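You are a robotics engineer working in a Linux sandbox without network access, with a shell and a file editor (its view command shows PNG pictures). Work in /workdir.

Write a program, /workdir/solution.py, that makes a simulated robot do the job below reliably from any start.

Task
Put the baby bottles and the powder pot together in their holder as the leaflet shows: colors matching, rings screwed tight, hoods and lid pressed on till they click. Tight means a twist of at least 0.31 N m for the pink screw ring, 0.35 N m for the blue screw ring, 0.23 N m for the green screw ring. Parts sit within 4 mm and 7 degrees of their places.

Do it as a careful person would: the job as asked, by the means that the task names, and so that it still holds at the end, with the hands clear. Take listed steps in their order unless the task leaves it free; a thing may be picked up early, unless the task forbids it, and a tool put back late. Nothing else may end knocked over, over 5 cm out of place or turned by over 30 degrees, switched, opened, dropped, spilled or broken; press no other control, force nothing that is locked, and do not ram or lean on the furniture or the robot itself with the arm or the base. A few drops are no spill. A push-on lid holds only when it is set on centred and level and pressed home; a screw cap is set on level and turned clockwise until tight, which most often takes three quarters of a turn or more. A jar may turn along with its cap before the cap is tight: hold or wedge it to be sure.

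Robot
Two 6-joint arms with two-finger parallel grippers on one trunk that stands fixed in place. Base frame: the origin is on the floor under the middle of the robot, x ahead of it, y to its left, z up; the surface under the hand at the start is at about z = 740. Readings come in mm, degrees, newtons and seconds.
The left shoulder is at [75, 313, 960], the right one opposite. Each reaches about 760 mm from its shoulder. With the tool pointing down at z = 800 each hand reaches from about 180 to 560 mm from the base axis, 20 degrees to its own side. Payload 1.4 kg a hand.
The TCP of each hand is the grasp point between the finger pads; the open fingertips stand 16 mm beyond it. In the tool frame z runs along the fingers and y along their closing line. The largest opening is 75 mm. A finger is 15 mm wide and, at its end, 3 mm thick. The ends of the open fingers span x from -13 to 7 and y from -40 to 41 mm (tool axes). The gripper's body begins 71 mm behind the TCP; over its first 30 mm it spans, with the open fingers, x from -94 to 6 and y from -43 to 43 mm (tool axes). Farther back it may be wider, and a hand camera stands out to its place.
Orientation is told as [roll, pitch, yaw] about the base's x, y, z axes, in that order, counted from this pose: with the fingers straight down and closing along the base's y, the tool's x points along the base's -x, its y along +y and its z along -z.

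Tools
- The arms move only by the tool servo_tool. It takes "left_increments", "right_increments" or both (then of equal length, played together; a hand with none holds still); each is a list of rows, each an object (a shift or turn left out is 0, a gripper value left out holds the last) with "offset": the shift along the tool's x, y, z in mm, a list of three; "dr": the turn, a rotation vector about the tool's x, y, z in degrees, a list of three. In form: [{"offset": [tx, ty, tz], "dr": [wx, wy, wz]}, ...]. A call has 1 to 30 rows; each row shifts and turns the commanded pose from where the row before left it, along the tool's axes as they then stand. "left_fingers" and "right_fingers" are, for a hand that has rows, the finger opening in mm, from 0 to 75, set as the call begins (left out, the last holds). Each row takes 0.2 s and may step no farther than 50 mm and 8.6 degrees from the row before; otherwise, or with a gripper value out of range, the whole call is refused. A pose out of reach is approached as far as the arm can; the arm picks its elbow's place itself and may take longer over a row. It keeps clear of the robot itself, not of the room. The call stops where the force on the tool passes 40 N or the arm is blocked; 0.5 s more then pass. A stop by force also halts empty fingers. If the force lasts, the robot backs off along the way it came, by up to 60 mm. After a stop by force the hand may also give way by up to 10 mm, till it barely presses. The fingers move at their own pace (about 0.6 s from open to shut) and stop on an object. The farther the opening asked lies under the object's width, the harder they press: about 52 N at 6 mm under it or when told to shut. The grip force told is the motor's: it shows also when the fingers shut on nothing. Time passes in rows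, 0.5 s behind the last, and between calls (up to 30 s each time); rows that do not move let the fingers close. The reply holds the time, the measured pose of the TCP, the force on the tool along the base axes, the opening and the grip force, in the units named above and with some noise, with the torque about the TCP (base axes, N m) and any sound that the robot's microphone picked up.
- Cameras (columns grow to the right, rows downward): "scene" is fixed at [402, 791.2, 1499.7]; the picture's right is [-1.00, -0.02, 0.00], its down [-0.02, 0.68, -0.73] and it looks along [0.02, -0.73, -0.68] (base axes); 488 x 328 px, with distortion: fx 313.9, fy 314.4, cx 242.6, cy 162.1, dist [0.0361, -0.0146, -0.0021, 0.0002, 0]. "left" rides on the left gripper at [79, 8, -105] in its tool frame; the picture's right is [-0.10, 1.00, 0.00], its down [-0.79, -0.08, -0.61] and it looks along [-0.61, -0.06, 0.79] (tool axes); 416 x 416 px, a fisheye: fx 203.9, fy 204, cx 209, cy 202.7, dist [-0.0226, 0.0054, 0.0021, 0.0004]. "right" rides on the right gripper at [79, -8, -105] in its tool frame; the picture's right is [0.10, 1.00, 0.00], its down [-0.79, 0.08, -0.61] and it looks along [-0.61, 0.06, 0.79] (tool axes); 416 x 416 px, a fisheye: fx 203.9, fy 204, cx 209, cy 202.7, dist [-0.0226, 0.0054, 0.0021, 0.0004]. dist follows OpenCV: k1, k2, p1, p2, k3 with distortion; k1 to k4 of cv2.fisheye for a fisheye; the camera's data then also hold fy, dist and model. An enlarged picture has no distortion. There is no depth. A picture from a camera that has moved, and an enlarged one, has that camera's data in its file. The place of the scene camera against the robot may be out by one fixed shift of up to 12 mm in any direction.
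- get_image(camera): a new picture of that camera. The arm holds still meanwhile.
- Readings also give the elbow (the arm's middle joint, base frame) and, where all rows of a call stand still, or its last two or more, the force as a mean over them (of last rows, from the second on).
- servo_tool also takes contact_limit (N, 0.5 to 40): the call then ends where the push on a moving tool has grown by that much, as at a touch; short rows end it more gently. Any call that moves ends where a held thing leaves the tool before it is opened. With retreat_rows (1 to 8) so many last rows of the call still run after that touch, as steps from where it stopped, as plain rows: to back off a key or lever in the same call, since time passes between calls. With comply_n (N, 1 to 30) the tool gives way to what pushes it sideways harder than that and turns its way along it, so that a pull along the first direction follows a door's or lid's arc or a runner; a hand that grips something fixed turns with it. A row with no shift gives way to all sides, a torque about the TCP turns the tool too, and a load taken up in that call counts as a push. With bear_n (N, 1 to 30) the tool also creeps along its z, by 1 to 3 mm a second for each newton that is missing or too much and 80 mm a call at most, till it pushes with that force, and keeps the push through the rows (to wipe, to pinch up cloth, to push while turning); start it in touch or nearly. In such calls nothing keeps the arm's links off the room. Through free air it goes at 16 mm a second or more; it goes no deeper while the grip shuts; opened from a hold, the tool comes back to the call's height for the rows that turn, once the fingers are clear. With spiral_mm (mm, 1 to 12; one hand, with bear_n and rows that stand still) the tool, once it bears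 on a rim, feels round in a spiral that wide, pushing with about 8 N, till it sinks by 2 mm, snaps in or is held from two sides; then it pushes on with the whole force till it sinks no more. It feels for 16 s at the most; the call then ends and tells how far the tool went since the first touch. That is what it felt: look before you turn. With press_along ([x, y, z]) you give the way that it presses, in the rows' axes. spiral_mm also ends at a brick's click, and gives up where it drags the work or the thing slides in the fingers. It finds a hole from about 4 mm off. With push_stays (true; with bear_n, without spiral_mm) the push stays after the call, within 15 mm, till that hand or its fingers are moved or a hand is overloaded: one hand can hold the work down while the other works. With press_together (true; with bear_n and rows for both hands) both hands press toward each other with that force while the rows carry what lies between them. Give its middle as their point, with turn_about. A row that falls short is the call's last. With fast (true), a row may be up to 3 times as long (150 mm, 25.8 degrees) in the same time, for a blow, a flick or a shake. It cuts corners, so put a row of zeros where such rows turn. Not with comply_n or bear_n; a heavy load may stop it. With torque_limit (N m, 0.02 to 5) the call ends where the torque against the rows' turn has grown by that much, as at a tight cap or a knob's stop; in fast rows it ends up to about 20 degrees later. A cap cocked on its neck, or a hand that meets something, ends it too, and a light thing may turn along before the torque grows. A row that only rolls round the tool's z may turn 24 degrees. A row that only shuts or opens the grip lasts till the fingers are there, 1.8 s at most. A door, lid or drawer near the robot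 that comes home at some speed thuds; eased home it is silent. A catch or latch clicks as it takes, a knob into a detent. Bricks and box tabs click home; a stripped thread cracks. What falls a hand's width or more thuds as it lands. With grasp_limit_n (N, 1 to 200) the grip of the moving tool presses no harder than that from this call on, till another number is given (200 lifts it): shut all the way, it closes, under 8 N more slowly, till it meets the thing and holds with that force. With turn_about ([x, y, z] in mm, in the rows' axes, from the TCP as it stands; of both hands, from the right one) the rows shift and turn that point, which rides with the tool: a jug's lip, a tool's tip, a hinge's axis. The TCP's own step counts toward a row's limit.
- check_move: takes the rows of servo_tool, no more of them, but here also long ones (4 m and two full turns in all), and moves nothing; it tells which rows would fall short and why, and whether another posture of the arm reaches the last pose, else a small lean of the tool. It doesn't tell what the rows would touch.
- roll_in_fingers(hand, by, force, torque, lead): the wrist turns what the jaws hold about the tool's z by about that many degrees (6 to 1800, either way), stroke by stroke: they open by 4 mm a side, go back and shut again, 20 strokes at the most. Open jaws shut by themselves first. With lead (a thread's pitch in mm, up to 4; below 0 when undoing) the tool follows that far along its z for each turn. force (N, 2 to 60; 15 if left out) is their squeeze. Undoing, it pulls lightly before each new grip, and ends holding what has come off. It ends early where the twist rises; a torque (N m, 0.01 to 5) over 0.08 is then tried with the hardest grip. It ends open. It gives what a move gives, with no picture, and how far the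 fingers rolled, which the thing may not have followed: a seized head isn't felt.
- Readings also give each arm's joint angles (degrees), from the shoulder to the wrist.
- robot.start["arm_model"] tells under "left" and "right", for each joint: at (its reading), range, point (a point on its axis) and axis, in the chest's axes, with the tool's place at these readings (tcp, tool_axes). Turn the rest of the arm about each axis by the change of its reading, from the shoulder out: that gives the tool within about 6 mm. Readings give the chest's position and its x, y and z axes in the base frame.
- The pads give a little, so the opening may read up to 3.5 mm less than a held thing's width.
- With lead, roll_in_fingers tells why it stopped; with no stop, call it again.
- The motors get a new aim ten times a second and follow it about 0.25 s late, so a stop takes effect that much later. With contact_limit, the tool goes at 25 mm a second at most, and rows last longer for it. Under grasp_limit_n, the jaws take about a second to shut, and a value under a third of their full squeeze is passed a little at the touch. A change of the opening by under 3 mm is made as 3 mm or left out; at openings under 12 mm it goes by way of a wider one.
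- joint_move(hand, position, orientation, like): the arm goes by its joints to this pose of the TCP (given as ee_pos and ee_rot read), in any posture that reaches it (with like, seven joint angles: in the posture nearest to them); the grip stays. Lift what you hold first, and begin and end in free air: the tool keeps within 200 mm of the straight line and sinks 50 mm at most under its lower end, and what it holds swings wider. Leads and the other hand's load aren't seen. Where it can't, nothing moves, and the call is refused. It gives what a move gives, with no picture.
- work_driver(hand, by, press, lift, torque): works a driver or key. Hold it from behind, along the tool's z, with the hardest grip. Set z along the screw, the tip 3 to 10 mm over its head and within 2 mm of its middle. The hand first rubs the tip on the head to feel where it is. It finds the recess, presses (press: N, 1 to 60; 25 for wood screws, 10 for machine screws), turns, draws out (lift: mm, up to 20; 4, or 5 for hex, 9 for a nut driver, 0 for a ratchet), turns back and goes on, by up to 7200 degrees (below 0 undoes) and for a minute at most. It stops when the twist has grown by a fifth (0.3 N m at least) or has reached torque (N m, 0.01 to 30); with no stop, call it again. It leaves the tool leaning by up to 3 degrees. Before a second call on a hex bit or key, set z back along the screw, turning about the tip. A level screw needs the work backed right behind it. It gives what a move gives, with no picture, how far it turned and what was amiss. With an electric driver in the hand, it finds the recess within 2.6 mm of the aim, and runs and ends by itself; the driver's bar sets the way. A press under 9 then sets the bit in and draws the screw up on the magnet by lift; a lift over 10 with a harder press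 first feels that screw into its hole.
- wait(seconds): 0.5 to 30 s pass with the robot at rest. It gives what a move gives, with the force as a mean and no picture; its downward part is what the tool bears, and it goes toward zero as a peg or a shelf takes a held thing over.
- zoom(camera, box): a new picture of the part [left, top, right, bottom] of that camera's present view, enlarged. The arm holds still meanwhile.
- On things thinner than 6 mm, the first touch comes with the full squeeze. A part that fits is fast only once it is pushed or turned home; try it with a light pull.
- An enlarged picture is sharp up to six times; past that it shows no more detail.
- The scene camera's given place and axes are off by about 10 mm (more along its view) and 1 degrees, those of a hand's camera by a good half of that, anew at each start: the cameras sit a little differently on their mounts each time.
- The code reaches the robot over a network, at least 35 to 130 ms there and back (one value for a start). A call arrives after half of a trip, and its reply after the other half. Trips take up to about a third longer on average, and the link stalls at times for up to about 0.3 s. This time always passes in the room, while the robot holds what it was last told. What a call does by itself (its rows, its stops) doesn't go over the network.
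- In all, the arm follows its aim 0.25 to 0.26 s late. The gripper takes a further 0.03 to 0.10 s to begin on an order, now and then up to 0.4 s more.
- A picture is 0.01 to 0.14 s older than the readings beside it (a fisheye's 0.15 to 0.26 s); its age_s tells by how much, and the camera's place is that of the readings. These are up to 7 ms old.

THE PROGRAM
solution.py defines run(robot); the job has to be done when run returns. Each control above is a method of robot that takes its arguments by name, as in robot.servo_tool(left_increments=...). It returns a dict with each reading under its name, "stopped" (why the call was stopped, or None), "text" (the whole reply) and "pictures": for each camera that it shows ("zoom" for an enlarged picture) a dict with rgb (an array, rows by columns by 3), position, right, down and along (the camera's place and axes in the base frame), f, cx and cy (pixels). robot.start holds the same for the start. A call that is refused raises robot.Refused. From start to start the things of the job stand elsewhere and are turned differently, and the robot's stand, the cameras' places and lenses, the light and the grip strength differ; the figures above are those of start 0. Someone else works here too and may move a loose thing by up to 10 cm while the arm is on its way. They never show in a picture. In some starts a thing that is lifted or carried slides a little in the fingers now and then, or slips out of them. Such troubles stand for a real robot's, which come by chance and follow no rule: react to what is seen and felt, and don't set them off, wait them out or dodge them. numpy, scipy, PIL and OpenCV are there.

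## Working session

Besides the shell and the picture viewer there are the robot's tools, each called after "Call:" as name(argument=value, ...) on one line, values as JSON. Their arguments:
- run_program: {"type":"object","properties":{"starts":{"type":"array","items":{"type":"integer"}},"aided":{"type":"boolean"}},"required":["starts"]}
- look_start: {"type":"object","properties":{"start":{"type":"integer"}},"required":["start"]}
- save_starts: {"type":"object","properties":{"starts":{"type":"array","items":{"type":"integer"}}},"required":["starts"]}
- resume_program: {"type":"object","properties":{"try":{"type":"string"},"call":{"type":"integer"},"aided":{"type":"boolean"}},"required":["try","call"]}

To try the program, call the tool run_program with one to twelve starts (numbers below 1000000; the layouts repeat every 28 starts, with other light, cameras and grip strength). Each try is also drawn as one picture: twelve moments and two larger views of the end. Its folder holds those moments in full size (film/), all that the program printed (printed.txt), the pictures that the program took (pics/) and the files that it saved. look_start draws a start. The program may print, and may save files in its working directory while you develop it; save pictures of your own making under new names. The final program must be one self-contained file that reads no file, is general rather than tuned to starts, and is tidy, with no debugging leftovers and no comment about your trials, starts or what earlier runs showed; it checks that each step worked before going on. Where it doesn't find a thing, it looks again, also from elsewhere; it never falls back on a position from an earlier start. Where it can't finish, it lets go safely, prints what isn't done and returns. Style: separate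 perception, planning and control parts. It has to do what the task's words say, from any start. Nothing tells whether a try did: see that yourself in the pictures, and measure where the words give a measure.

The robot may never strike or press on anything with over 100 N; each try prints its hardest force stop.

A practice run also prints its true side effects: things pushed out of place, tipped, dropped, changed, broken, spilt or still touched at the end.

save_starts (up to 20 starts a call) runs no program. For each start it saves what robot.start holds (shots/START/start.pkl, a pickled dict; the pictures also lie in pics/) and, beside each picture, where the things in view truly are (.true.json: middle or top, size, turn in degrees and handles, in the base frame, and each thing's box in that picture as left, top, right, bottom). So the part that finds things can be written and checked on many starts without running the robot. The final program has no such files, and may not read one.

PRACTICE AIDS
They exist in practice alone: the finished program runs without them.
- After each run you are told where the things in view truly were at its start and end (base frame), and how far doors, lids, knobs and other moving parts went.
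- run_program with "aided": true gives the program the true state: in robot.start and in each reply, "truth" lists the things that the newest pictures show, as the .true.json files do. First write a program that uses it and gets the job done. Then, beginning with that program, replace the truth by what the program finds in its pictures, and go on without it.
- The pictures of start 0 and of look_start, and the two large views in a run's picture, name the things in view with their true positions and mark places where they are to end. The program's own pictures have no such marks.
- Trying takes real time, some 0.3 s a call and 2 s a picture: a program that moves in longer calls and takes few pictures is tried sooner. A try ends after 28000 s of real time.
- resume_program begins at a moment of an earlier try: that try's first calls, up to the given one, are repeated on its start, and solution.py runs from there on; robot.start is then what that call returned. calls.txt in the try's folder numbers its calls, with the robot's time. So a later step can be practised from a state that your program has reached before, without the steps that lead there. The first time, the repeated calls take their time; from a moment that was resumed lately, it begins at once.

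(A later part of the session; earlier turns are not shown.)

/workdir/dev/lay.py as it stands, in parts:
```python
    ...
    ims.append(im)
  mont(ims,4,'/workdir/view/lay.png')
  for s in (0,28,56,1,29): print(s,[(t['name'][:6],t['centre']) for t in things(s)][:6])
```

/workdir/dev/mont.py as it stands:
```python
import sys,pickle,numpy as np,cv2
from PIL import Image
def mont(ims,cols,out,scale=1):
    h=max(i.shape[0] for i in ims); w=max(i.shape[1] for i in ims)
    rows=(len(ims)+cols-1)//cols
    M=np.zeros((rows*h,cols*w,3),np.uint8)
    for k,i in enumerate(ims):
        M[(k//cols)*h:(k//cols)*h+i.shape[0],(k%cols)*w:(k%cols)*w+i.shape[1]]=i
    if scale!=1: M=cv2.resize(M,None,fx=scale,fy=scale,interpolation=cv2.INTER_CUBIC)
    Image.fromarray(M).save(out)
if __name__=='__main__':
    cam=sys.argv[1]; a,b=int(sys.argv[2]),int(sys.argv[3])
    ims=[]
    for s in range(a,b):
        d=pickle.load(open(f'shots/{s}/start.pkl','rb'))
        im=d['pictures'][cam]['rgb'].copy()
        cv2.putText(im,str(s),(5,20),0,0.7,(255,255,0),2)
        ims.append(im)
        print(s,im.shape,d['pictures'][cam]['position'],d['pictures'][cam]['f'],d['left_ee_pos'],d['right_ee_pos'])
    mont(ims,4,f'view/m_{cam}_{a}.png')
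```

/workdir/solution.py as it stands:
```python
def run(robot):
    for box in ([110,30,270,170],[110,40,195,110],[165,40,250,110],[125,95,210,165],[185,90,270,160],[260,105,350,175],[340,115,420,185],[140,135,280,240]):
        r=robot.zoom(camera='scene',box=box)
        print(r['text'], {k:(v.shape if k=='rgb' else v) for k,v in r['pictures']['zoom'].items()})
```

```bash
cd /workdir; mkdir -p exp; cat > dev/k.py <<'E'
import numpy as np, pickle, time
from scipy.spatial.transform import Rotation as Rot
np.set_printoptions(precision=2,suppress=True,linewidth=200)
DOWN=np.diag([-1.,1,-1])
SIDE={'left':1,'right':-1}
def rot(axis,deg):
    a=np.asarray(axis,float); return Rot.from_rotvec(a/np.linalg.norm(a)*np.radians(deg)).as_matrix()
X,Y,Z=np.eye(3)
def rpy2R(r): return Rot.from_euler('xyz',r,degrees=True).as_matrix()@DOWN
def R2rpy(R): return Rot.from_matrix(R@DOWN).as_euler('xyz',degrees=True)
def tool(yaw,lean): return rot(Z,yaw)@rot(Y,-lean)@DOWN
def fk(h,q,full=False):
    s=SIDE[h]
    R1=rot(Z,-s*q[0]); p0=np.array([60,300.*s,960]); p1=p0+R1@[20,0,0]
    R2=R1@rot(Y,q[1]); p2=p1+R2@[0,0,264]
    R3=R2@rot(Y,q[2]-90); p3=p2+R3@[245,0,60]
    R4=R3@rot(Y,q[3]-90); p4=p3+R4@[0,0,-74]
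    R5=R4@rot(X,s*(q[4]-90)); R6=R5@rot(Z,s*q[5]); R=R6@DOWN
    p=p4+R@[44,0,166.3]
    if full: return p,R,np.array([p0,p1,p2,p3,p4,p4]),np.array([-s*Z,R1@Y,R1@Y,R1@Y,s*R4@X,s*R5@Z])
    return p,R
LO=np.array([-148,-88,2,-88,2,-118.]);HI=np.array([173,118,175,88,178,118.])
def ik(h,p,R):
    s=SIDE[h]
    w=p-R@[44,0,166.3]-[60,300*s,960]
    az=np.degrees(np.arctan2(w[1],w[0])); M=rot(Z,-az)@R
    z=M[:,2]; pit=np.degrees(np.arctan2(z[0],z[2]))%360
    b=np.degrees(np.arcsin(z[1]))
    N=rot(X,-b)@rot(Y,180-pit)@M@DOWN
    g=np.degrees(np.arctan2(N[1,0],N[0,0]))
    r=np.hypot(w[0],w[1])-20-74*np.sin(np.radians(pit)); v=w[2]-74*np.cos(np.radians(pit))
    L2=np.hypot(245,60); d=np.hypot(r,v); c=(d*d-264**2-L2**2)/(2*264*L2)
    if abs(c)>1: return None
    e=np.arccos(c); a=np.arctan2(r,v)-np.arctan2(L2*np.sin(e),264+L2*c)
    q2=np.degrees(a); q3=np.degrees(e+np.arctan2(60,245))
    return np.array([-s*az,q2,q3,pit-q2-q3,90+s*b,s*g])
def ok(q,m=0): return q is not None and (q>LO+m).all() and (q<HI-m).all()
def joints(r,h): return np.delete(np.array(r[h+'_joint angles'],float),2)
def pose(r,h): return np.array(r[h+'_ee_pos'],float),rpy2R(r[h+'_ee_rot'])
def rows_to(p0,R0,p1,R1,step=35,rstep=7,n=None):
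    rv=Rot.from_matrix(R0.T@R1).as_rotvec()
    n=n or max(1,int(np.ceil(max(np.linalg.norm(p1-p0)/step,np.degrees(np.linalg.norm(rv))/rstep))))
    out=[]
    for i in range(n):
        Ri=R0@Rot.from_rotvec(rv*i/n).as_matrix()
        out.append({'offset':(Ri.T@(p1-p0)/n).tolist(),'dr':np.degrees(rv/n).tolist()})
    return out
E
cat > dev/t1.py <<'E'
from k import *
for s in (0,1,9):
    d=pickle.load(open(f'/workdir/shots/{s}/start.pkl','rb'))
    for h in SIDE:
        q=joints(d,h);p,R=pose(d,h)
        print(fk(h,q)[0]-p,R2rpy(fk(h,q)[1])-R2rpy(R),ik(h,p,R)-q)
        c=d['pictures'][h]; print(R.T@(c['position']-p),R.T@c['right'],R.T@c['along'],c['f'],c['cx'],c['cy'],c['dist'])
for i in range(5):
    q=np.random.uniform([-60,0,40,-80,20,-110],[60,60,120,80,160,110]);print(ik('left',*fk('left',q))-q)
E
cd dev; python3 t1.py; cd ..
cat > exp/e1.py <<'E'
def run(robot):
    h='right'
    def show(tag,r,t0):
        print(tag,'t',r['time'],'pos',r[h+'_ee_pos'],'rot',r[h+'_ee_rot'],'F',r[h+'_ft_force'],'q',r[h+'_joint angles'],r['stopped'],list(r.get('pictures',{})),'real %.2f'%(time.time()-t0))
    def mv(tag,rows,**k):
        t0=time.time(); r=robot.servo_tool(right_increments=rows,**k); show(tag,r,t0); return r
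    show('start',robot.start,time.time())
    r=mv('zero',[{}]*2); print(r['text']); print(r.keys())
    for i in range(3): mv('zero',[{}])
    for i in range(3): mv('x-30',[{'offset':[-30,0,0]}])
    for i in range(3): mv('zero',[{}])
    for i in range(8): mv('x+1',[{'offset':[1,0,0]}])
    for i in range(8): mv('y+1',[{'offset':[0,1,0]}])
    for i in range(8): mv('y-1',[{'offset':[0,-1,0]}])
    for i in range(8): mv('z+1',[{'offset':[0,0,1]}])
    for i in range(8): mv('z-1',[{'offset':[0,0,-1]}])
    mv('x-50*2',[{'offset':[-50,0,0]}]*2)
    for i in range(3): mv('zero',[{}]*3)
    mv('z+50',[{'offset':[0,0,50]}]*1)
    for i in range(2): mv('zero',[{}]*3)
    mv('y+50*3',[{'offset':[0,50,0]}]*3)
    for i in range(2): mv('zero',[{}]*3)
    for i in range(6): mv('rz+1',[{'dr':[0,0,1]}])
    for i in range(6): mv('rx+1',[{'dr':[1,0,0]}])
    for i in range(6): mv('ry+1',[{'dr':[0,1,0]}])
    t0=time.time(); mv('30 rows',[{}]*30)
    t0=time.time(); r=robot.get_image(camera='right'); print(time.time()-t0,r['text'],r.keys())
    t0=time.time(); r=robot.zoom(camera='right',box=[108,108,308,308]); print(time.time()-t0,r['text'],r.keys(),{k:(v.shape if k=='rgb' else v) for k,v in r['pictures']['zoom'].items()})
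    t0=time.time(); r=robot.zoom(camera='right',box=[0,0,416,416]); print(time.time()-t0,r['text'],r.keys(),{k:(v.shape if k=='rgb' else v) for k,v in r['pictures']['zoom'].items()})
    t0=time.time(); r=robot.zoom(camera='right',box=[20,150,120,250]); print(time.time()-t0,r['text'],r.keys(),{k:(v.shape if k=='rgb' else v) for k,v in r['pictures']['zoom'].items()})
    t0=time.time(); r=robot.check_move(right_increments=[{'offset':[-400,0,0]}]); print(time.time()-t0,r)
    t0=time.time(); r=robot.wait(seconds=1); print(time.time()-t0,r['text'])
    import os; print(os.getcwd(),os.listdir('.'),os.cpu_count(), dir(robot))
    t0=time.process_time(); a=np.random.rand(1000,1000); a@a; sum(i*i for i in range(3000000)); print('cpu',time.process_time()-t0)
E
cat dev/k.py exp/e1.py > solution.py; python3 -c "
import time,numpy as np
t0=time.process_time(); a=np.random.rand(1000,1000); a@a; sum(i*i for i in range(3000000)); print('cpu',time.process_time()-t0)"
```

```text
[ 0.27  0.14 -0.03] [-0.04 -0.03  0.  ] [ 0.02 -0.07  0.07 -0.01  0.05  0.01]
[  78.66    7.72 -104.75] [-0.1  1.   0. ] [-0.61 -0.06  0.79] 203.9 209.0 202.7 [-0.02  0.01  0.    0.  ]
[-0.24  0.15  0.07] [ 0.07  0.   -0.  ] [ 0.03  0.03 -0.02 -0.04  0.06  0.03]
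[  78.61   -7.53 -104.81] [0.1 1.  0. ] [-0.61  0.06  0.79] 203.9 209.0 202.7 [-0.02  0.01  0.    0.  ]
[-0.02  0.47 -0.05] [0.03 0.01 0.  ] [ 0.07  0.01 -0.03 -0.   -0.02  0.07]
[  78.88    8.51 -104.91] [-0.1  1.  -0. ] [-0.61 -0.06  0.79] 203.9 209.0 202.7 [-0.02  0.01  0.    0.  ]
[-0.13  0.16  0.08] [0.02 0.01 0.  ] [-0.01  0.03 -0.01 -0.03  0.01 -0.01]
[  79.39   -7.07 -104.97] [ 0.1  1.  -0. ] [-0.61  0.06  0.79] 203.9 209.0 202.7 [-0.02  0.01  0.    0.  ]
[ 0.07 -0.07 -0.03] [-0.   -0.01 -0.  ] [-0.01  0.01 -0.02  0.01  0.01 -0.01]
[  79.2     8.08 -104.67] [-0.1  1.   0. ] [-0.61 -0.06  0.79] 203.9 209.0 202.7 [-0.02  0.01  0.    0.  ]
[0.31 0.06 0.09] [-0.02 -0.08  0.  ] [-0.03  0.01  0.03  0.04 -0.01 -0.02]
[  79.9    -7.28 -104.93] [0.1 1.  0. ] [-0.61  0.06  0.79] 203.9 209.0 202.7 [-0.02  0.01  0.    0.  ]
[ 0. -0.  0. -0. -0.  0.]
[-0.  0. -0.  0.  0.  0.]
[-0. -0.  0. -0. -0.  0.]
[-0. -0.  0. -0. -0.  0.]
[-0.  0.  0. -0.  0.  0.]
cpu 0.30434443
```

Call:
run_program(starts=[20], aided=true)

```text
start 20: the program ran to its end; ended at 71 s after 85 calls; force stops 0; side effects: none; picture: runs/005_start20/film.png
truly, at the start (base frame, mm): bottle holder middle [393.0, -203.0, 757.0], turned -89.0 degrees; pink baby bottle middle [376.0, 174.0, 796.0], turned -142.0 degrees; vent tube middle [565.0, -282.0, 752.0], turned -114.0 degrees; rubber teat middle [244.0, -109.0, 758.0], turned 109.0 degrees; blue baby bottle middle [345.0, 16.0, 796.0], turned -98.0 degrees; vent tube middle [441.0, -524.0, 756.0], turned -123.0 degrees; rubber teat middle [389.0, -434.0, 758.0], turned 12.0 degrees; green baby bottle middle [290.0, 112.0, 796.0], turned -101.0 degrees; vent tube middle [564.0, -497.0, 752.0], turned -172.0 degrees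; rubber teat middle [321.0, -574.0, 758.0], turned -122.0 degrees; milk powder pot middle [515.0, -174.0, 770.0], turned 19.0 degrees; pink screw ring middle [595.0, -593.0, 751.0], turned 151.0 degrees; pink bottle hood middle [523.0, 172.0, 762.0], turned -131.0 degrees; blue screw ring middle [308.0, -444.0, 751.0], turned 37.0 degrees; blue bottle hood middle [266.0, 12.0, 762.0], turned -115.0 degrees; green screw ring middle [272.0, -333.0, 751.0], turned 86.0 degrees
truly, at the end (base frame, mm): bottle holder middle [393.0, -203.0, 757.0], turned -89.0 degrees; pink baby bottle middle [376.0, 174.0, 796.0], turned -142.0 degrees; vent tube middle [565.0, -282.0, 752.0], turned -114.0 degrees; rubber teat middle [244.0, -109.0, 758.0], turned 109.0 degrees; blue baby bottle middle [345.0, 16.0, 796.0], turned -98.0 degrees; vent tube middle [441.0, -524.0, 756.0], turned -123.0 degrees; rubber teat middle [389.0, -434.0, 758.0], turned 12.0 degrees; green baby bottle middle [290.0, 112.0, 796.0], turned -101.0 degrees; vent tube middle [564.0, -497.0, 752.0], turned -172.0 degrees; rubber teat middle [321.0, -574.0, 758.0], turned -122.0 degrees; milk powder pot middle [515.0, -174.0, 770.0], turned 19.0 degrees; pink screw ring middle [595.0, -593.0, 751.0], turned 151.0 degrees; pink bottle hood middle [523.0, 172.0, 762.0], turned -131.0 degrees; blue screw ring middle [308.0, -444.0, 751.0], turned 37.0 degrees; blue bottle hood middle [266.0, 12.0, 762.0], turned -115.0 degrees; green screw ring middle [272.0, -333.0, 751.0], turned 86.0 degrees
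re': [564.0, -497.0, 752.0], 'size': [35.0, 35.0, 100.0], 'yaw': -172.0, 'tilt': 81, 'foot_top_z': [719.0, 784.0]}, {'name': 'rubber teat', 'centre': [321.0, -574.0, 758.0], 'size': [35.0, 35.0, 36.0], 'yaw': -122.0, 'tilt': 0, 'foot_top_z': [740.0, 776.0]}, {'name': 'milk powder pot', 'centre': [515.0, -174.0, 770.0], 'size': [52.0, 52.0, 61.0], 'yaw': 19.0, 'tilt': 0, 'foot_top_z': [740.0, 801.0]}, {'name': 'pink screw ring', 'centre': [595.0, -593.0, 751.0], 'size': [52.0, 51.0, 22.0], 'yaw': 151.0, 'tilt': 0, 'foot_top_z': [740.0, 761.0]}, {'name': 'pink bottle hood', 'centre': [523.0, 172.0, 762.0], 'size': [52.0, 52.0, 45.0], 'yaw': -131.0, 'tilt': 0, 'foot_top_z': [740.0, 785.0]}, {'name': 'blue screw ring', 'centre': [308.0, -444.0, 751.0], 'size': [52.0, 51.0, 22.0], 'yaw': 37.0, 'tilt': 0, 'foot_top_z': [740.0, 761.0]}, {'name': 'blue bottle hood', 'centre': [266.0, 12.0, 762.0], 'size': [52.0, 52.0, 45.0], 'yaw': -115.0, 'tilt': 0, 'foot_top_z': [740.0, 785.0]}, {'name': 'green screw ring', 'centre': [272.0, -333.0, 751.0], 'size': [52.0, 51.0, 22.0], 'yaw': 86.0, 'tilt': 0, 'foot_top_z': [740.0, 761.0]}], 'pictures': {}}
0.7098274230957031 time: 71.4
left_ee_pos: [271.9, 43.1, 961.2]
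left_ee_rot: [-0.1, -0.9, -0.3]
left_ft_force: [-0.1, -0.4, 0.6]
left_mean force: [0.09, -0.05, 0.11]
left_ft_torque: [-0.01, 0.0, 0.0]
left_gripper_width: 74.9
left_grasp_force: 0.1
left_joint angles: [45.4, 19.4, 0.0, 85.9, 74.0, 90.6, 45.1]
left_elbow: [136.0, 223.0, 1208.8]
right_ee_pos: [459.9, -95.9, 903.2]
right_ee_rot: [-1.8, 0.7, -6.0]
right_ft_force: [2.0, 0.6, 0.9]
right_mean force: [1.43, 0.53, 0.28]
right_ft_torque: [-0.01, 0.0, 0.01]
right_gripper_width: 74.9
right_grasp_force: 0.1
right_joint angles: [24.6, 58.2, 0.0, 35.7, 87.7, 91.2, 30.7]
right_elbow: [282.1, -198.0, 1099.0]
chest position: [-0.1, -0.2, 960.1]
chest axes: [[1.0, 0.0, 0.0], [0.0, 1.0, 0.0], [0.0, 0.0, 1.0]]
/workdir/runs/005_start20 ['.link', 'solution.py', 'printed.txt', 'pics'] 2 ['Refused', '__class__', '__copy__', '__deepcopy__', '__delattr__', '__dict__', '__dir__', '__doc__', '__eq__', '__firstlineno__', '__format__', '__ge__', '__getattr__', '__getattribute__', '__getstate__', '__gt__', '__hash__', '__init__', '__init_subclass__', '__le__', '__lt__', '__module__', '__ne__', '__new__', '__reduce__', '__reduce_ex__', '__repr__', '__setattr__', '__sizeof__', '__static_attributes__', '__str__', '__subclasshook__', '__weakref__', '_answer', '_n', 'start']
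cpu 0.16804632000000003
```

```bash
cd /workdir; cut -c1-420 runs/005_start20/printed.txt | head -190 | sed 's/dict_keys.*//' ; ls runs/005_start20/pics
```

```text
start t 0.0 pos [312.9, -241.7, 960.3] rot [0.8, -0.6, 0.0] F [-0.6, 0.0, -1.2] q [10.8, 6.1, 0.0, 102.5, 70.6, 89.3, 10.8] None ['scene', 'right', 'left'] real 0.00
zero t 1.0 pos [313.1, -241.7, 960.3] rot [0.8, -0.6, 0.0] F [0.3, 0.5, -0.9] q [10.8, 6.1, 0.0, 102.5, 70.6, 89.3, 10.8] None [] real 0.45
time: 1.0
left_ee_pos: [272.0, 43.3, 961.1]
left_ee_rot: [-0.1, -0.9, -0.2]
left_ft_force: [-0.7, 0.2, -0.5]
left_mean force: [0.04, -0.02, 0.16]
left_ft_torque: [0.02, 0.0, 0.02]
left_gripper_width: 74.9
left_grasp_force: 0.1
left_joint angles: [45.4, 19.4, 0.0, 86.0, 74.0, 90.6, 45.1]
left_elbow: [136.0, 223.0, 1208.8]
right_ee_pos: [313.1, -241.7, 960.3]
right_ee_rot: [0.8, -0.6, 0.0]
right_ft_force: [0.3, 0.5, -0.9]
right_mean force: [-0.1, 0.14, -0.23]
right_ft_torque: [0.02, 0.0, 0.03]
right_gripper_width: 74.9
right_grasp_force: 0.1
right_joint angles: [10.8, 6.1, 0.0, 102.5, 70.6, 89.3, 10.8]
right_elbow: [107.1, -291.1, 1222.0]
right joints allow a turn about the tool's z of: [110.0, -130.0]
chest position: [-0.1, -0.2, 960.1]
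chest axes: [[1.0, 0.0, 0.0], [0.0, 1.0, 0.0], [0.0, 0.0, 1.0]]

zero t 1.7 pos [313.1, -241.7, 960.3] rot [0.8, -0.6, 0.0] F [-0.1, 0.7, 0.6] q [10.8, 6.1, 0.0, 102.5, 70.6, 89.3, 10.8] None [] real 0.36
zero t 2.5 pos [313.1, -241.7, 960.3] rot [0.8, -0.6, 0.0] F [0.3, -0.1, -0.4] q [10.8, 6.1, 0.0, 102.5, 70.6, 89.3, 10.8] None [] real 0.36
zero t 3.2 pos [313.1, -241.7, 960.3] rot [0.8, -0.6, 0.0] F [0.3, 0.1, 0.3] q [10.8, 6.1, 0.0, 102.5, 70.6, 89.3, 10.8] None [] real 0.37
x-30 t 4.0 pos [342.2, -240.1, 960.9] rot [0.9, -1.2, -0.1] F [-3.7, 0.3, -0.9] q [10.1, 11.9, 0.0, 95.6, 71.2, 89.3, 10.1] None [] real 0.36
x-30 t 4.8 pos [372.9, -240.3, 961.6] rot [0.9, -1.3, -0.1] F [-3.3, 0.0, -0.6] q [9.2, 18.5, 0.0, 87.0, 73.1, 89.4, 9.3] None [] real 0.42
x-30 t 5.5 pos [403.0, -240.7, 964.5] rot [0.8, -1.3, -0.2] F [-3.7, 0.8, -1.0] q [8.4, 25.5, 0.0, 76.6, 76.5, 89.4, 8.6] None [] real 0.41
zero t 6.3 pos [403.7, -240.6, 964.4] rot [0.9, -1.5, -0.2] F [-1.5, -0.1, 0.3] q [8.4, 25.5, 0.0, 76.6, 76.3, 89.4, 8.6] None [] real 0.51
zero t 7.0 pos [403.7, -240.6, 964.4] rot [0.9, -1.5, -0.2] F [-1.3, -0.4, -1.2] q [8.4, 25.5, 0.0, 76.6, 76.3, 89.4, 8.6] None [] real 0.35
zero t 7.8 pos [403.7, -240.6, 964.4] rot [0.9, -1.5, -0.2] F [-2.2, -0.4, -0.8] q [8.4, 25.5, 0.0, 76.6, 76.3, 89.4, 8.6] None [] real 0.37
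x+1 t 8.6 pos [403.8, -240.7, 964.4] rot [0.9, -1.5, -0.2] F [-1.1, 0.5, 0.9] q [8.4, 25.5, 0.0, 76.6, 76.3, 89.4, 8.6] None [] real 0.36
x+1 t 9.3 pos [403.8, -240.6, 964.5] rot [0.9, -1.5, -0.2] F [-0.7, 0.4, 0.0] q [8.4, 25.5, 0.0, 76.6, 76.3, 89.4, 8.6] None [] real 0.35
x+1 t 10.1 pos [400.9, -240.6, 961.5] rot [0.8, -0.8, -0.2] F [1.8, 0.5, 0.7] q [8.5, 25.4, 0.0, 77.4, 76.2, 89.4, 8.6] None [] real 0.36
x+1 t 10.8 pos [400.7, -240.7, 961.4] rot [0.8, -0.8, -0.2] F [1.4, -0.1, 1.6] q [8.5, 25.4, 0.0, 77.4, 76.3, 89.4, 8.6] None [] real 0.35
x+1 t 11.6 pos [398.1, -240.9, 959.1] rot [0.7, -0.1, -0.1] F [1.2, 0.6, -0.1] q [8.5, 25.4, 0.0, 78.1, 76.2, 89.4, 8.6] None [] real 0.50
x+1 t 12.3 pos [397.6, -241.5, 959.2] rot [0.7, -0.1, -0.2] F [3.3, 0.7, 0.3] q [8.4, 25.4, 0.0, 78.2, 76.3, 89.4, 8.6] None [] real 0.34
x+1 t 13.1 pos [396.7, -240.0, 958.1] rot [0.6, 0.1, 0.0] F [2.7, 0.5, 0.4] q [8.7, 25.4, 0.0, 78.4, 76.2, 89.4, 8.7] None [] real 0.40
x+1 t 13.8 pos [394.9, -241.1, 958.0] rot [0.6, 0.3, -0.1] F [2.2, -0.3, 0.8] q [8.5, 25.2, 0.0, 78.8, 76.3, 89.4, 8.7] None [] real 0.39
y+1 t 14.6 pos [394.9, -240.5, 957.8] rot [0.6, 0.4, 0.0] F [0.8, -0.1, 0.1] q [8.7, 25.2, 0.0, 78.8, 76.3, 89.4, 8.7] None [] real 0.40
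y+1 t 15.4 pos [394.8, -240.6, 957.9] rot [0.6, 0.3, 0.0] F [1.0, -0.3, 0.0] q [8.6, 25.2, 0.0, 78.8, 76.3, 89.4, 8.7] None [] real 0.38
y+1 t 16.1 pos [394.7, -240.1, 957.9] rot [0.6, 0.3, 0.0] F [1.7, -0.4, 1.4] q [8.7, 25.2, 0.0, 78.8, 76.2, 89.4, 8.7] None [] real 0.36
y+1 t 16.9 pos [394.4, -239.1, 957.8] rot [0.6, 0.4, 0.1] F [0.6, 1.2, 0.1] q [8.9, 25.2, 0.0, 78.8, 76.3, 89.4, 8.7] None [] real 0.46
y+1 t 17.6 pos [394.4, -238.9, 957.8] rot [0.6, 0.4, 0.2] F [0.3, 0.5, 0.7] q [8.9, 25.2, 0.0, 78.8, 76.3, 89.4, 8.8] None [] real 0.34
y+1 t 18.4 pos [394.1, -237.5, 957.8] rot [0.6, 0.4, 0.2] F [0.6, 0.0, 0.3] q [9.1, 25.2, 0.0, 78.8, 76.3, 89.3, 8.9] None [] real 0.34
y+1 t 19.1 pos [394.1, -236.7, 958.0] rot [0.6, 0.4, 0.2] F [1.1, -0.5, 0.9] q [9.3, 25.2, 0.0, 78.8, 76.3, 89.3, 9.1] None [] real 0.36
y+1 t 19.9 pos [394.1, -236.7, 958.0] rot [0.6, 0.4, 0.2] F [1.7, 0.5, -0.6] q [9.3, 25.2, 0.0, 78.8, 76.3, 89.3, 9.1] None [] real 0.35
y-1 t 20.7 pos [394.1, -236.6, 958.0] rot [0.6, 0.4, 0.2] F [1.5, 0.3, 0.3] q [9.3, 25.2, 0.0, 78.8, 76.3, 89.3, 9.1] None [] real 0.32
y-1 t 21.4 pos [394.1, -236.9, 958.0] rot [0.6, 0.3, 0.2] F [1.3, 0.0, -0.6] q [9.3, 25.1, 0.0, 78.8, 76.3, 89.3, 9.0] None [] real 0.33
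y-1 t 22.2 pos [394.4, -237.5, 957.9] rot [0.6, 0.3, 0.1] F [0.4, -0.5, 0.1] q [9.1, 25.1, 0.0, 78.9, 76.2, 89.3, 9.0] None [] real 0.47
y-1 t 22.9 pos [394.4, -237.5, 957.9] rot [0.6, 0.3, 0.1] F [1.8, -0.2, 0.1] q [9.1, 25.1, 0.0, 78.9, 76.3, 89.4, 9.0] None [] real 0.37
y-1 t 23.7 pos [394.1, -237.9, 957.9] rot [0.6, 0.4, 0.0] F [1.2, 1.3, -0.5] q [9.0, 25.1, 0.0, 78.9, 76.2, 89.4, 9.0] None [] real 0.36
y-1 t 24.4 pos [394.1, -237.9, 957.8] rot [0.6, 0.4, 0.0] F [1.4, 0.9, 0.3] q [9.0, 25.1, 0.0, 79.0, 76.2, 89.4, 9.0] None [] real 0.36
y-1 t 25.2 pos [394.1, -238.7, 957.6] rot [0.6, 0.4, 0.0] F [1.6, 0.6, 1.3] q [9.0, 25.1, 0.0, 79.0, 76.2, 89.4, 9.0] None [] real 0.34
y-1 t 26.0 pos [394.0, -239.5, 957.5] rot [0.6, 0.4, -0.1] F [2.3, 0.0, -0.7] q [8.8, 25.1, 0.0, 79.0, 76.2, 89.4, 8.9] None [] real 0.34
z+1 t 26.7 pos [393.6, -239.8, 956.5] rot [0.6, 0.5, -0.1] F [1.6, 0.1, 1.0] q [8.8, 25.1, 0.0, 79.3, 76.0, 89.4, 8.9] None [] real 0.34
z+1 t 27.5 pos [393.8, -239.6, 955.5] rot [0.6, 0.5, -0.1] F [2.3, -0.1, 1.0] q [8.8, 25.1, 0.0, 79.5, 75.8, 89.4, 8.9] None [] real 0.50
z+1 t 28.2 pos [393.7, -239.6, 955.6] rot [0.6, 0.5, -0.1] F [1.2, 0.4, 0.4] q [8.8, 25.1, 0.0, 79.5, 75.8, 89.4, 8.9] None [] real 0.41
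z+1 t 29.0 pos [393.9, -239.6, 955.1] rot [0.6, 0.5, -0.1] F [1.5, 0.6, 0.6] q [8.8, 25.1, 0.0, 79.6, 75.7, 89.4, 8.9] None [] real 0.43
z+1 t 29.8 pos [392.9, -240.0, 953.3] rot [0.6, 0.5, -0.1] F [2.1, 0.5, 0.2] q [8.8, 24.9, 0.0, 80.2, 75.3, 89.4, 8.9] None [] real 0.41
z+1 t 30.5 pos [393.3, -239.9, 952.3] rot [0.6, 0.5, -0.1] F [0.5, 0.7, 1.1] q [8.8, 25.0, 0.0, 80.4, 75.0, 89.4, 8.9] None [] real 0.37
z+1 t 31.3 pos [393.2, -239.6, 951.5] rot [0.6, 0.5, -0.1] F [1.7, 0.6, 1.2] q [8.8, 24.9, 0.0, 80.6, 74.8, 89.4, 8.9] None [] real 0.35
z+1 t 32.0 pos [393.6, -239.8, 951.2] rot [0.6, 0.4, -0.1] F [1.8, 0.2, 0.8] q [8.8, 24.9, 0.0, 80.7, 74.7, 89.4, 8.9] None [] real 0.39
z-1 t 32.8 pos [393.3, -240.0, 951.2] rot [0.6, 0.5, -0.1] F [-1.2, 0.4, -0.2] q [8.7, 25.0, 0.0, 80.7, 74.8, 89.4, 8.9] None [] real 0.56
z-1 t 33.6 pos [393.4, -239.9, 951.4] rot [0.6, 0.4, -0.1] F [0.5, -0.4, 0.3] q [8.7, 24.9, 0.0, 80.7, 74.7, 89.4, 8.9] None [] real 0.42
z-1 t 34.3 pos [393.3, -240.0, 951.5] rot [0.6, 0.4, -0.1] F [1.1, -0.3, 0.5] q [8.7, 24.9, 0.0, 80.6, 74.8, 89.4, 8.9] None [] real 0.43
z-1 t 35.1 pos [393.4, -240.0, 951.5] rot [0.6, 0.4, -0.1] F [0.3, -0.7, -0.5] q [8.7, 24.9, 0.0, 80.6, 74.7, 89.4, 8.9] None [] real 0.40
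z-1 t 35.8 pos [393.3, -240.0, 951.6] rot [0.6, 0.4, -0.1] F [0.0, 0.0, 0.3] q [8.7, 24.9, 0.0, 80.6, 74.8, 89.4, 8.9] None [] real 0.42
z-1 t 36.6 pos [394.2, -240.1, 953.0] rot [0.6, 0.2, -0.1] F [-0.9, 0.0, -0.4] q [8.7, 24.9, 0.0, 80.3, 74.9, 89.4, 8.9] None [] real 0.39
z-1 t 37.3 pos [394.4, -240.2, 953.1] rot [0.6, 0.2, -0.1] F [-0.1, -0.1, -1.1] q [8.7, 24.9, 0.0, 80.3, 74.9, 89.4, 8.8] None [] real 0.41
z-1 t 38.1 pos [394.4, -240.3, 954.0] rot [0.6, 0.2, -0.1] F [-1.2, -0.4, -1.4] q [8.7, 24.9, 0.0, 80.1, 75.1, 89.4, 8.8] None [] real 0.52
x-50*2 t 39.1 pos [468.0, -238.6, 964.4] rot [0.8, -1.4, -0.1] F [-4.9, 0.0, -2.4] q [7.5, 44.2, 0.0, 46.6, 87.7, 89.4, 7.6] None [] real 0.47
zero t 40.2 pos [468.7, -238.3, 964.6] rot [0.8, -1.6, -0.2] F [-3.0, -0.8, -1.0] q [7.5, 44.2, 0.0, 46.6, 87.6, 89.4, 7.7] None [] real 0.55
zero t 41.4 pos [468.8, -238.3, 964.6] rot [0.8, -1.6, -0.2] F [-2.1, -0.7, -0.7] q [7.5, 44.2, 0.0, 46.6, 87.6, 89.4, 7.7] None [] real 0.57
zero t 42.5 pos [468.8, -238.4, 964.6] rot [0.8, -1.6, -0.2] F [-3.0, -0.1, -1.0] q [7.5, 44.2, 0.0, 46.5, 87.6, 89.4, 7.7] None [] real 0.51
z+50 t 43.3 pos [467.8, -238.8, 909.2] rot [0.6, 0.2, -0.2] F [2.2, 0.7, 1.5] q [7.5, 44.2, 0.0, 59.5, 76.4, 89.4, 7.6] None [] real 0.51
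zero t 44.5 pos [466.8, -239.4, 907.6] rot [0.6, 0.5, -0.1] F [2.9, 1.3, -0.3] q [7.4, 44.2, 0.0, 59.9, 76.3, 89.4, 7.6] None [] real 0.51
zero t 45.6 pos [466.8, -239.5, 907.6] rot [0.6, 0.5, -0.2] F [2.6, 0.7, 1.7] q [7.4, 44.2, 0.0, 59.9, 76.3, 89.4, 7.6] None [] real 0.49
y+50*3 t 46.8 pos [468.0, -89.9, 916.0] rot [1.6, -1.6, 0.4] F [-4.2, -3.1, -1.1] q [24.7, 58.1, 0.0, 32.4, 87.4, 89.2, 24.3] None [] real 0.56
zero t 48.0 pos [467.7, -88.9, 916.2] rot [1.7, -1.7, 0.6] F [-2.9, -0.9, -1.2] q [24.8, 58.1, 0.0, 32.4, 87.3, 89.2, 24.3] None [] real 0.53
zero t 49.1 pos [467.7, -88.9, 916.2] rot [1.7, -1.7, 0.6] F [-2.9, -1.7, -0.8] q [24.8, 58.1, 0.0, 32.4, 87.3, 89.2, 24.3] None [] real 0.70
rz+1 t 49.9 pos [468.2, -88.4, 916.3] rot [1.7, -1.7, -0.5] F [-1.6, -0.6, -0.3] q [24.8, 58.1, 0.0, 32.3, 87.3, 89.2, 25.2] None [] real 0.41
rz+1 t 50.6 pos [468.7, -88.2, 916.4] rot [1.8, -1.7, -1.4] F [-0.8, -0.6, -0.1] q [24.7, 58.1, 0.0, 32.3, 87.3, 89.2, 26.1] None [] real 0.41
rz+1 t 51.4 pos [468.3, -88.2, 915.6] rot [1.7, -1.5, -2.3] F [2.7, 1.1, 0.8] q [24.6, 58.1, 0.0, 32.5, 87.3, 89.2, 26.9] None [] real 0.39
rz+1 t 52.1 pos [466.9, -88.5, 915.8] rot [1.5, -1.1, -3.2] F [-2.7, -1.6, -0.6] q [24.6, 58.2, 0.0, 32.4, 87.8, 89.2, 27.8] None [] real 0.38
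rz+1 t 52.9 pos [465.2, -88.7, 912.0] rot [1.1, -0.5, -4.1] F [-5.1, -1.6, -0.4] q [24.6, 58.2, 0.0, 33.2, 87.6, 89.2, 28.7] None [] real 0.38
rz+1 t 53.9 pos [466.3, -88.1, 912.8] rot [1.3, -0.6, -5.2] F [-4.7, -2.4, -1.4] q [24.5, 58.2, 0.0, 33.0, 87.6, 89.2, 29.7] None [] real 0.45
rx+1 t 54.6 pos [466.7, -89.3, 913.1] rot [0.9, -0.8, -5.5] F [1.5, 0.7, 0.9] q [24.5, 58.2, 0.0, 33.0, 87.6, 89.7, 30.0] None [] real 0.50
rx+1 t 55.5 pos [466.5, -89.3, 912.9] rot [0.9, -0.8, -5.5] F [1.0, -0.4, -0.5] q [24.5, 58.2, 0.0, 33.0, 87.7, 89.6, 30.0] None [] real 0.40
rx+1 t 56.2 pos [466.3, -90.9, 912.7] rot [-0.1, -1.1, -5.6] F [2.0, 1.0, 0.1] q [24.7, 58.2, 0.0, 33.0, 87.8, 90.6, 30.3] None [] real 0.42
rx+1 t 57.0 pos [466.2, -91.0, 912.5] rot [-0.1, -1.1, -5.6] F [0.1, 0.8, 0.8] q [24.7, 58.2, 0.0, 33.0, 87.8, 90.6, 30.3] None [] real 0.42
rx+1 t 57.8 pos [465.4, -92.7, 910.5] rot [-1.1, -1.2, -5.9] F [1.8, -0.1, 0.6] q [24.8, 58.3, 0.0, 33.4, 87.9, 91.6, 30.7] None [] real 0.43
rx+1 t 58.5 pos [465.2, -92.7, 910.4] rot [-1.1, -1.1, -5.9] F [0.6, 0.0, 0.2] q [24.8, 58.3, 0.0, 33.4, 87.9, 91.6, 30.7] None [] real 0.43
ry+1 t 59.3 pos [463.9, -94.0, 907.8] rot [-1.4, -0.6, -5.9] F [1.0, 0.8, -0.1] q [24.8, 58.1, 0.0, 34.4, 87.7, 91.5, 30.7] None [] real 0.45
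ry+1 t 60.0 pos [463.5, -93.5, 907.6] rot [-1.5, -0.6, -5.8] F [0.5, -0.2, 0.7] q [24.8, 58.2, 0.0, 34.4, 87.7, 91.5, 30.7] None [] real 0.51
ry+1 t 60.8 pos [461.1, -94.5, 906.1] rot [-1.7, 0.1, -5.9] F [-2.0, -1.6, -0.7] q [24.8, 58.2, 0.0, 34.8, 87.9, 91.4, 30.7] None [] real 0.39
ry+1 t 61.5 pos [461.4, -94.5, 906.2] rot [-1.7, 0.0, -5.9] F [-1.5, -0.4, 0.1] q [24.8, 58.2, 0.0, 34.8, 87.8, 91.4, 30.7] None [] real 0.34
ry+1 t 62.3 pos [460.3, -95.7, 903.3] rot [-1.8, 0.6, -6.0] F [2.6, 1.2, 0.8] q [24.6, 58.2, 0.0, 35.6, 87.6, 91.2, 30.7] None [] real 0.39
ry+1 t 63.1 pos [460.1, -95.8, 903.2] rot [-1.8, 0.7, -6.0] F [1.4, 0.6, 0.4] q [24.6, 58.2, 0.0, 35.6, 87.7, 91.2, 30.7] None [] real 0.34
30 rows t 69.6 pos [459.9, -95.9, 903.2] rot [-1.8, 0.7, -6.0] F [2.1, 0.7, 0.6] q [24.6, 58.2, 0.0, 35.7, 87.7, 91.2, 30.7] None [] real 2.80
0.8091752529144287 taken 
0.5132153034210205 1.69 times; it has an f, cx and cy of its own 
0.4941978454589844 0.48 times; it has an f, cx and cy of its own 
0.5606968402862549 2.13 times; it has an f, cx and cy of its own 
0.11111092567443848 {'stopped': None, 'text': 'right hand would fall short: row 1 (row 1: joint 4 at its end (1 is at the shoulder); short by 397.0 mm and 0.0 degrees; no clear posture reaches the last pose from here)', 'right hand would fall short': 'row 1 (row 1: joint 4 at its end (1 is at the shoulder); short by 397.0 mm and 0.0 degrees; no clear posture reaches the last pose from here)', 'truth': [{'name': 'bott
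0.7098274230957031 time: 71.4
left_ee_pos: [271.9, 43.1, 961.2]
left_ee_rot: [-0.1, -0.9, -0.3]
left_ft_force: [-0.1, -0.4, 0.6]
left_mean force: [0.09, -0.05, 0.11]
left_ft_torque: [-0.01, 0.0, 0.0]
left_gripper_width: 74.9
left_grasp_force: 0.1
left_joint angles: [45.4, 19.4, 0.0, 85.9, 74.0, 90.6, 45.1]
left_elbow: [136.0, 223.0, 1208.8]
right_ee_pos: [459.9, -95.9, 903.2]
right_ee_rot: [-1.8, 0.7, -6.0]
right_ft_force: [2.0, 0.6, 0.9]
right_mean force: [1.43, 0.53, 0.28]
right_ft_torque: [-0.01, 0.0, 0.01]
right_gripper_width: 74.9
right_grasp_force: 0.1
right_joint angles: [24.6, 58.2, 0.0, 35.7, 87.7, 91.2, 30.7]
right_elbow: [282.1, -198.0, 1099.0]
chest position: [-0.1, -0.2, 960.1]
chest axes: [[1.0, 0.0, 0.0], [0.0, 1.0, 0.0], [0.0, 0.0, 1.0]]
/workdir/runs/005_start20 ['.link', 'solution.py', 'printed.txt', 'pics'] 2 ['Refused', '__class__', '__copy__', '__deepcopy__', '__delattr__', '__dict__', '__dir__', '__doc__', '__eq__', '__firstlineno__', '__format__', '__ge__', '__getattr__', '__getattribute__', '__getstate__', '__gt__', '__hash__', '__init__', '__init_subclass__', '__le__', '__lt__', '__module__', '__ne__', '__new__', '__reduce__', '__reduce_ex__
cpu 0.16804632000000003
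000_left.json
000_left.png
000_right.json
000_right.png
000_scene.json
000_scene.png
092_right.json
092_right.png
093_zoom.json
093_zoom.png
094_zoom.json
094_zoom.png
095_zoom.json
095_zoom.png
```

```bash
cd /workdir; cat > dev/mm.py <<'E'
import sys,numpy as np,cv2
sys.path.insert(0,'/workdir/dev')
from mont import mont
from PIL import Image
# usage: mm.py out cols scale files...
out,cols,sc=sys.argv[1],int(sys.argv[2]),float(sys.argv[3])
ims=[]
for f in sys.argv[4:]:
    im=np.array(Image.open(f).convert('RGB')); cv2.putText(im,f.split('/')[-1][:-4][:28],(3,12),0,0.45,(255,255,0),1); ims.append(im)
mont(ims,cols,'/workdir/view/'+out+'.png',sc)
E
python3 dev/mm.py a 2 1.5 runs/005_start20/pics/09*.png; cat runs/005_start20/pics/09*.json
```

```text
{"position": [382.5, -92.0, 1009.0], "right": [0.0075, 0.9995, -0.0295], "down": [0.8003, 0.0117, 0.5996], "along": [0.5996, -0.028, -0.7998], "f": 203.9, "cx": 209.0, "cy": 202.7, "fy": 204.0, "dist": [-0.0226, 0.0054, 0.0021, 0.0004], "model": "fisheye", "age_s": 0.188}{"position": [382.5, -92.0, 1009.0], "right": [0.0075, 0.9995, -0.0295], "down": [0.8003, 0.0117, 0.5996], "along": [0.5996, -0.028, -0.7998], "f": 345.0, "cx": 210.4, "cy": 194.5, "age_s": 0.205}{"position": [382.5, -92.0, 1009.0], "right": [0.0075, 0.9995, -0.0295], "down": [0.8003, 0.0117, 0.5996], "along": [0.5996, -0.028, -0.7998], "f": 97.0, "cx": 207.8, "cy": 207.8, "age_s": 0.198}{"position": [382.5, -92.0, 1009.0], "right": [0.0075, 0.9995, -0.0295], "down": [0.8003, 0.0117, 0.5996], "along": [0.5996, -0.028, -0.7998], "f": 435.2, "cx": 619.9, "cy": 217.2, "age_s": 0.191}
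```

View /workdir/view/a.png

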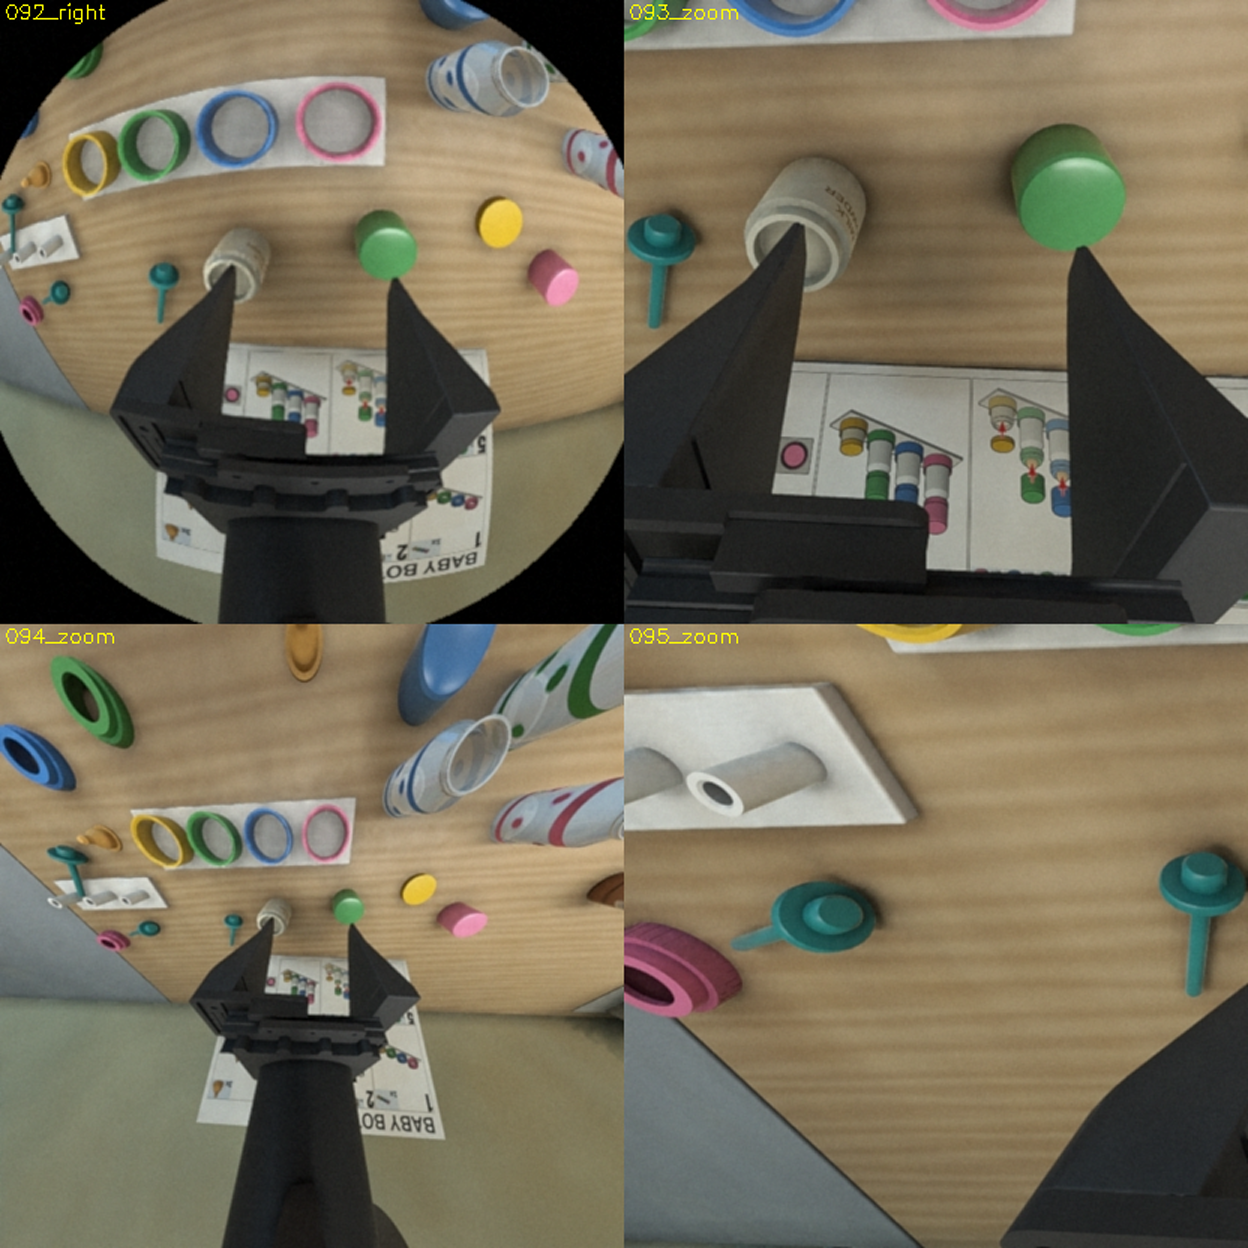

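```bash
cd /workdir; cat > dev/b.py <<'E'
LOG=[]
class Bot:
    def __init__(s,robot):
        s.robot=robot; s.r=robot.start
        s.cmd={h:pose(s.r,h) for h in SIDE}
        s.cam={c:{k:v for k,v in p.items() if k!='rgb'} for c,p in s.r.get('pictures',{}).items()}
        s.truth=s.r.get('truth')
    def note(s,tag,r):
        if 'left_ee_pos' in r: s.r=r
        if r.get('truth'): s.truth=r['truth']
    def servo(s,h,rows,fingers=None,**k):
        a={h+'_increments':rows}
        if fingers is not None: a[h+'_fingers']=fingers
        r=s.robot.servo_tool(**a,**k); s.note('servo',r)
        p,R=s.cmd[h]
        for w in rows:
            p=p+R@np.array(w.get('offset',[0,0,0]),float); R=R@Rot.from_rotvec(w.get('dr',[0,0,0]),degrees=True).as_matrix()
        s.cmd[h]=(p,R)
        if r['stopped']: print('STOP',r['stopped']); s.cmd[h]=pose(r,h)
        return r
    def go(s,h,p,R,fingers=None,step=35,rstep=7,tail=1,**k):
        rows=rows_to(*s.cmd[h],np.array(p,float),R,step,rstep)+[{}]*tail
        for i in range(0,len(rows),30): r=s.servo(h,rows[i:i+30],fingers,**k)
        return r
    def gj(s,h,q,fingers=None):
        q0=ik(h,*s.cmd[h]); n=max(1,int(np.ceil(np.abs(q-q0).max()/4)))
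        rows=[];a=s.cmd[h]
        for i in range(1,n+1):
            b=fk(h,q0+(q-q0)*i/n); rows+=rows_to(*a,*b,step=48,rstep=8.3); a=b
        rows+=[{}]*2
        for i in range(0,len(rows),30): r=s.servo(h,rows[i:i+30],fingers)
        return r
    def show(s,tag,h):
        r=s.r; print(tag,'t',r['time'],'pos',r[h+'_ee_pos'],'rot',r[h+'_ee_rot'],'cmd',s.cmd[h][0],'F',r[h+'_ft_force'],'T',r[h+'_ft_torque'],'w',r[h+'_gripper_width'],r[h+'_grasp_force'],r['stopped'],[ (k,v) for k,v in r.items() if k not in KNOWN and not any(k.endswith(e) for e in ENDS)])
    def keep(s,tag,cam,pic):
        LOG.append(dict(tag=tag,cam=cam,pic=pic,r={k:v for k,v in s.r.items() if k not in('pictures','truth')},cmd=dict(s.cmd),truth=s.truth)); return pic
    def image(s,cam,tag=''):
        r=s.robot.get_image(camera=cam); s.note('',r); return s.keep(tag,cam,r['pictures'][cam])
    def campose(s,cam):
        c=s.cam[cam]; P=np.array(c['position']); M=np.c_[c['right'],c['down'],c['along']]
        if cam!='scene':
            p0,R0=pose(s.robot.start,cam); p,R=pose(s.r,cam)
            P=p+R@R0.T@(P-p0); M=R@R0.T@M
        return P,M
    def zoom_at(s,cam,pt,half,tag=''):
        P,M=s.campose(cam); c=s.cam[cam]; v=M.T@(np.array(pt,float)-P)
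        if cam=='scene': u=v[:2]/v[2]
        else: rr=np.hypot(*v[:2]); u=v[:2]/rr*np.arctan2(rr,v[2])
        u=u*c['f']+[c['cx'],c['cy']]; w=c['f']*half/np.linalg.norm(v)
        W,H=(488,328) if cam=='scene' else (416,416)
        box=[float(max(0,u[0]-w*W/H)),float(max(0,u[1]-w)),float(min(W,u[0]+w*W/H)),float(min(H,u[1]+w))]
        try: r=s.robot.zoom(camera=cam,box=box)
        except s.robot.Refused as e: print('zoom refused',e,box); return None
        s.note('',r); return s.keep(tag,cam,r['pictures']['zoom'])
    def save(s): pickle.dump(LOG,open('log.pkl','wb'))
    def find(s,name): return [t for t in s.truth if name in t['name']]
KNOWN={'stopped','text','time','pictures','truth','chest position','chest axes','arm_model'}
ENDS=['ee_pos','ee_rot','ft_force','ft_torque','gripper_width','grasp_force','joint angles','elbow','mean force',"tool's z of"]
E
cat > exp/e2.py <<'E'
def run(robot):
    b=Bot(robot); h='left'
    for yaw,f in ((-44,75),(-44,0),(-44,50),(46,75),(0,75)):
        b.go(h,[330,400,990] if yaw<0 else [330,400,980],tool(yaw,0),f,tail=4); b.show('g',h)
        p=pose(b.r,h)[0]
        b.zoom_at('scene',p+[0,0,45],75,'grip')
        b.zoom_at('scene',p+[0,0,70],130,'grip')
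    b.go(h,[330,400,900],tool(46,0),75,tail=4); b.show('g',h)
    b.zoom_at('scene',pose(b.r,h)[0]+[0,0,150],150,'grip')
    b.go(h,[330,400,900],tool(-44,0),75,tail=4); b.show('g',h)
    b.zoom_at('scene',pose(b.r,h)[0]+[0,0,150],150,'grip')
    b.go(h,[330,300,1000],tool(0,0),75,tail=4)
    for t in b.truth:
        if 'holder' not in t['name']: b.zoom_at('scene',t['centre'],max(t['size'])*0.62,t['name'])
    b.save()
E
cat dev/k.py dev/b.py exp/e2.py > solution.py
```

```text
(no output)
```

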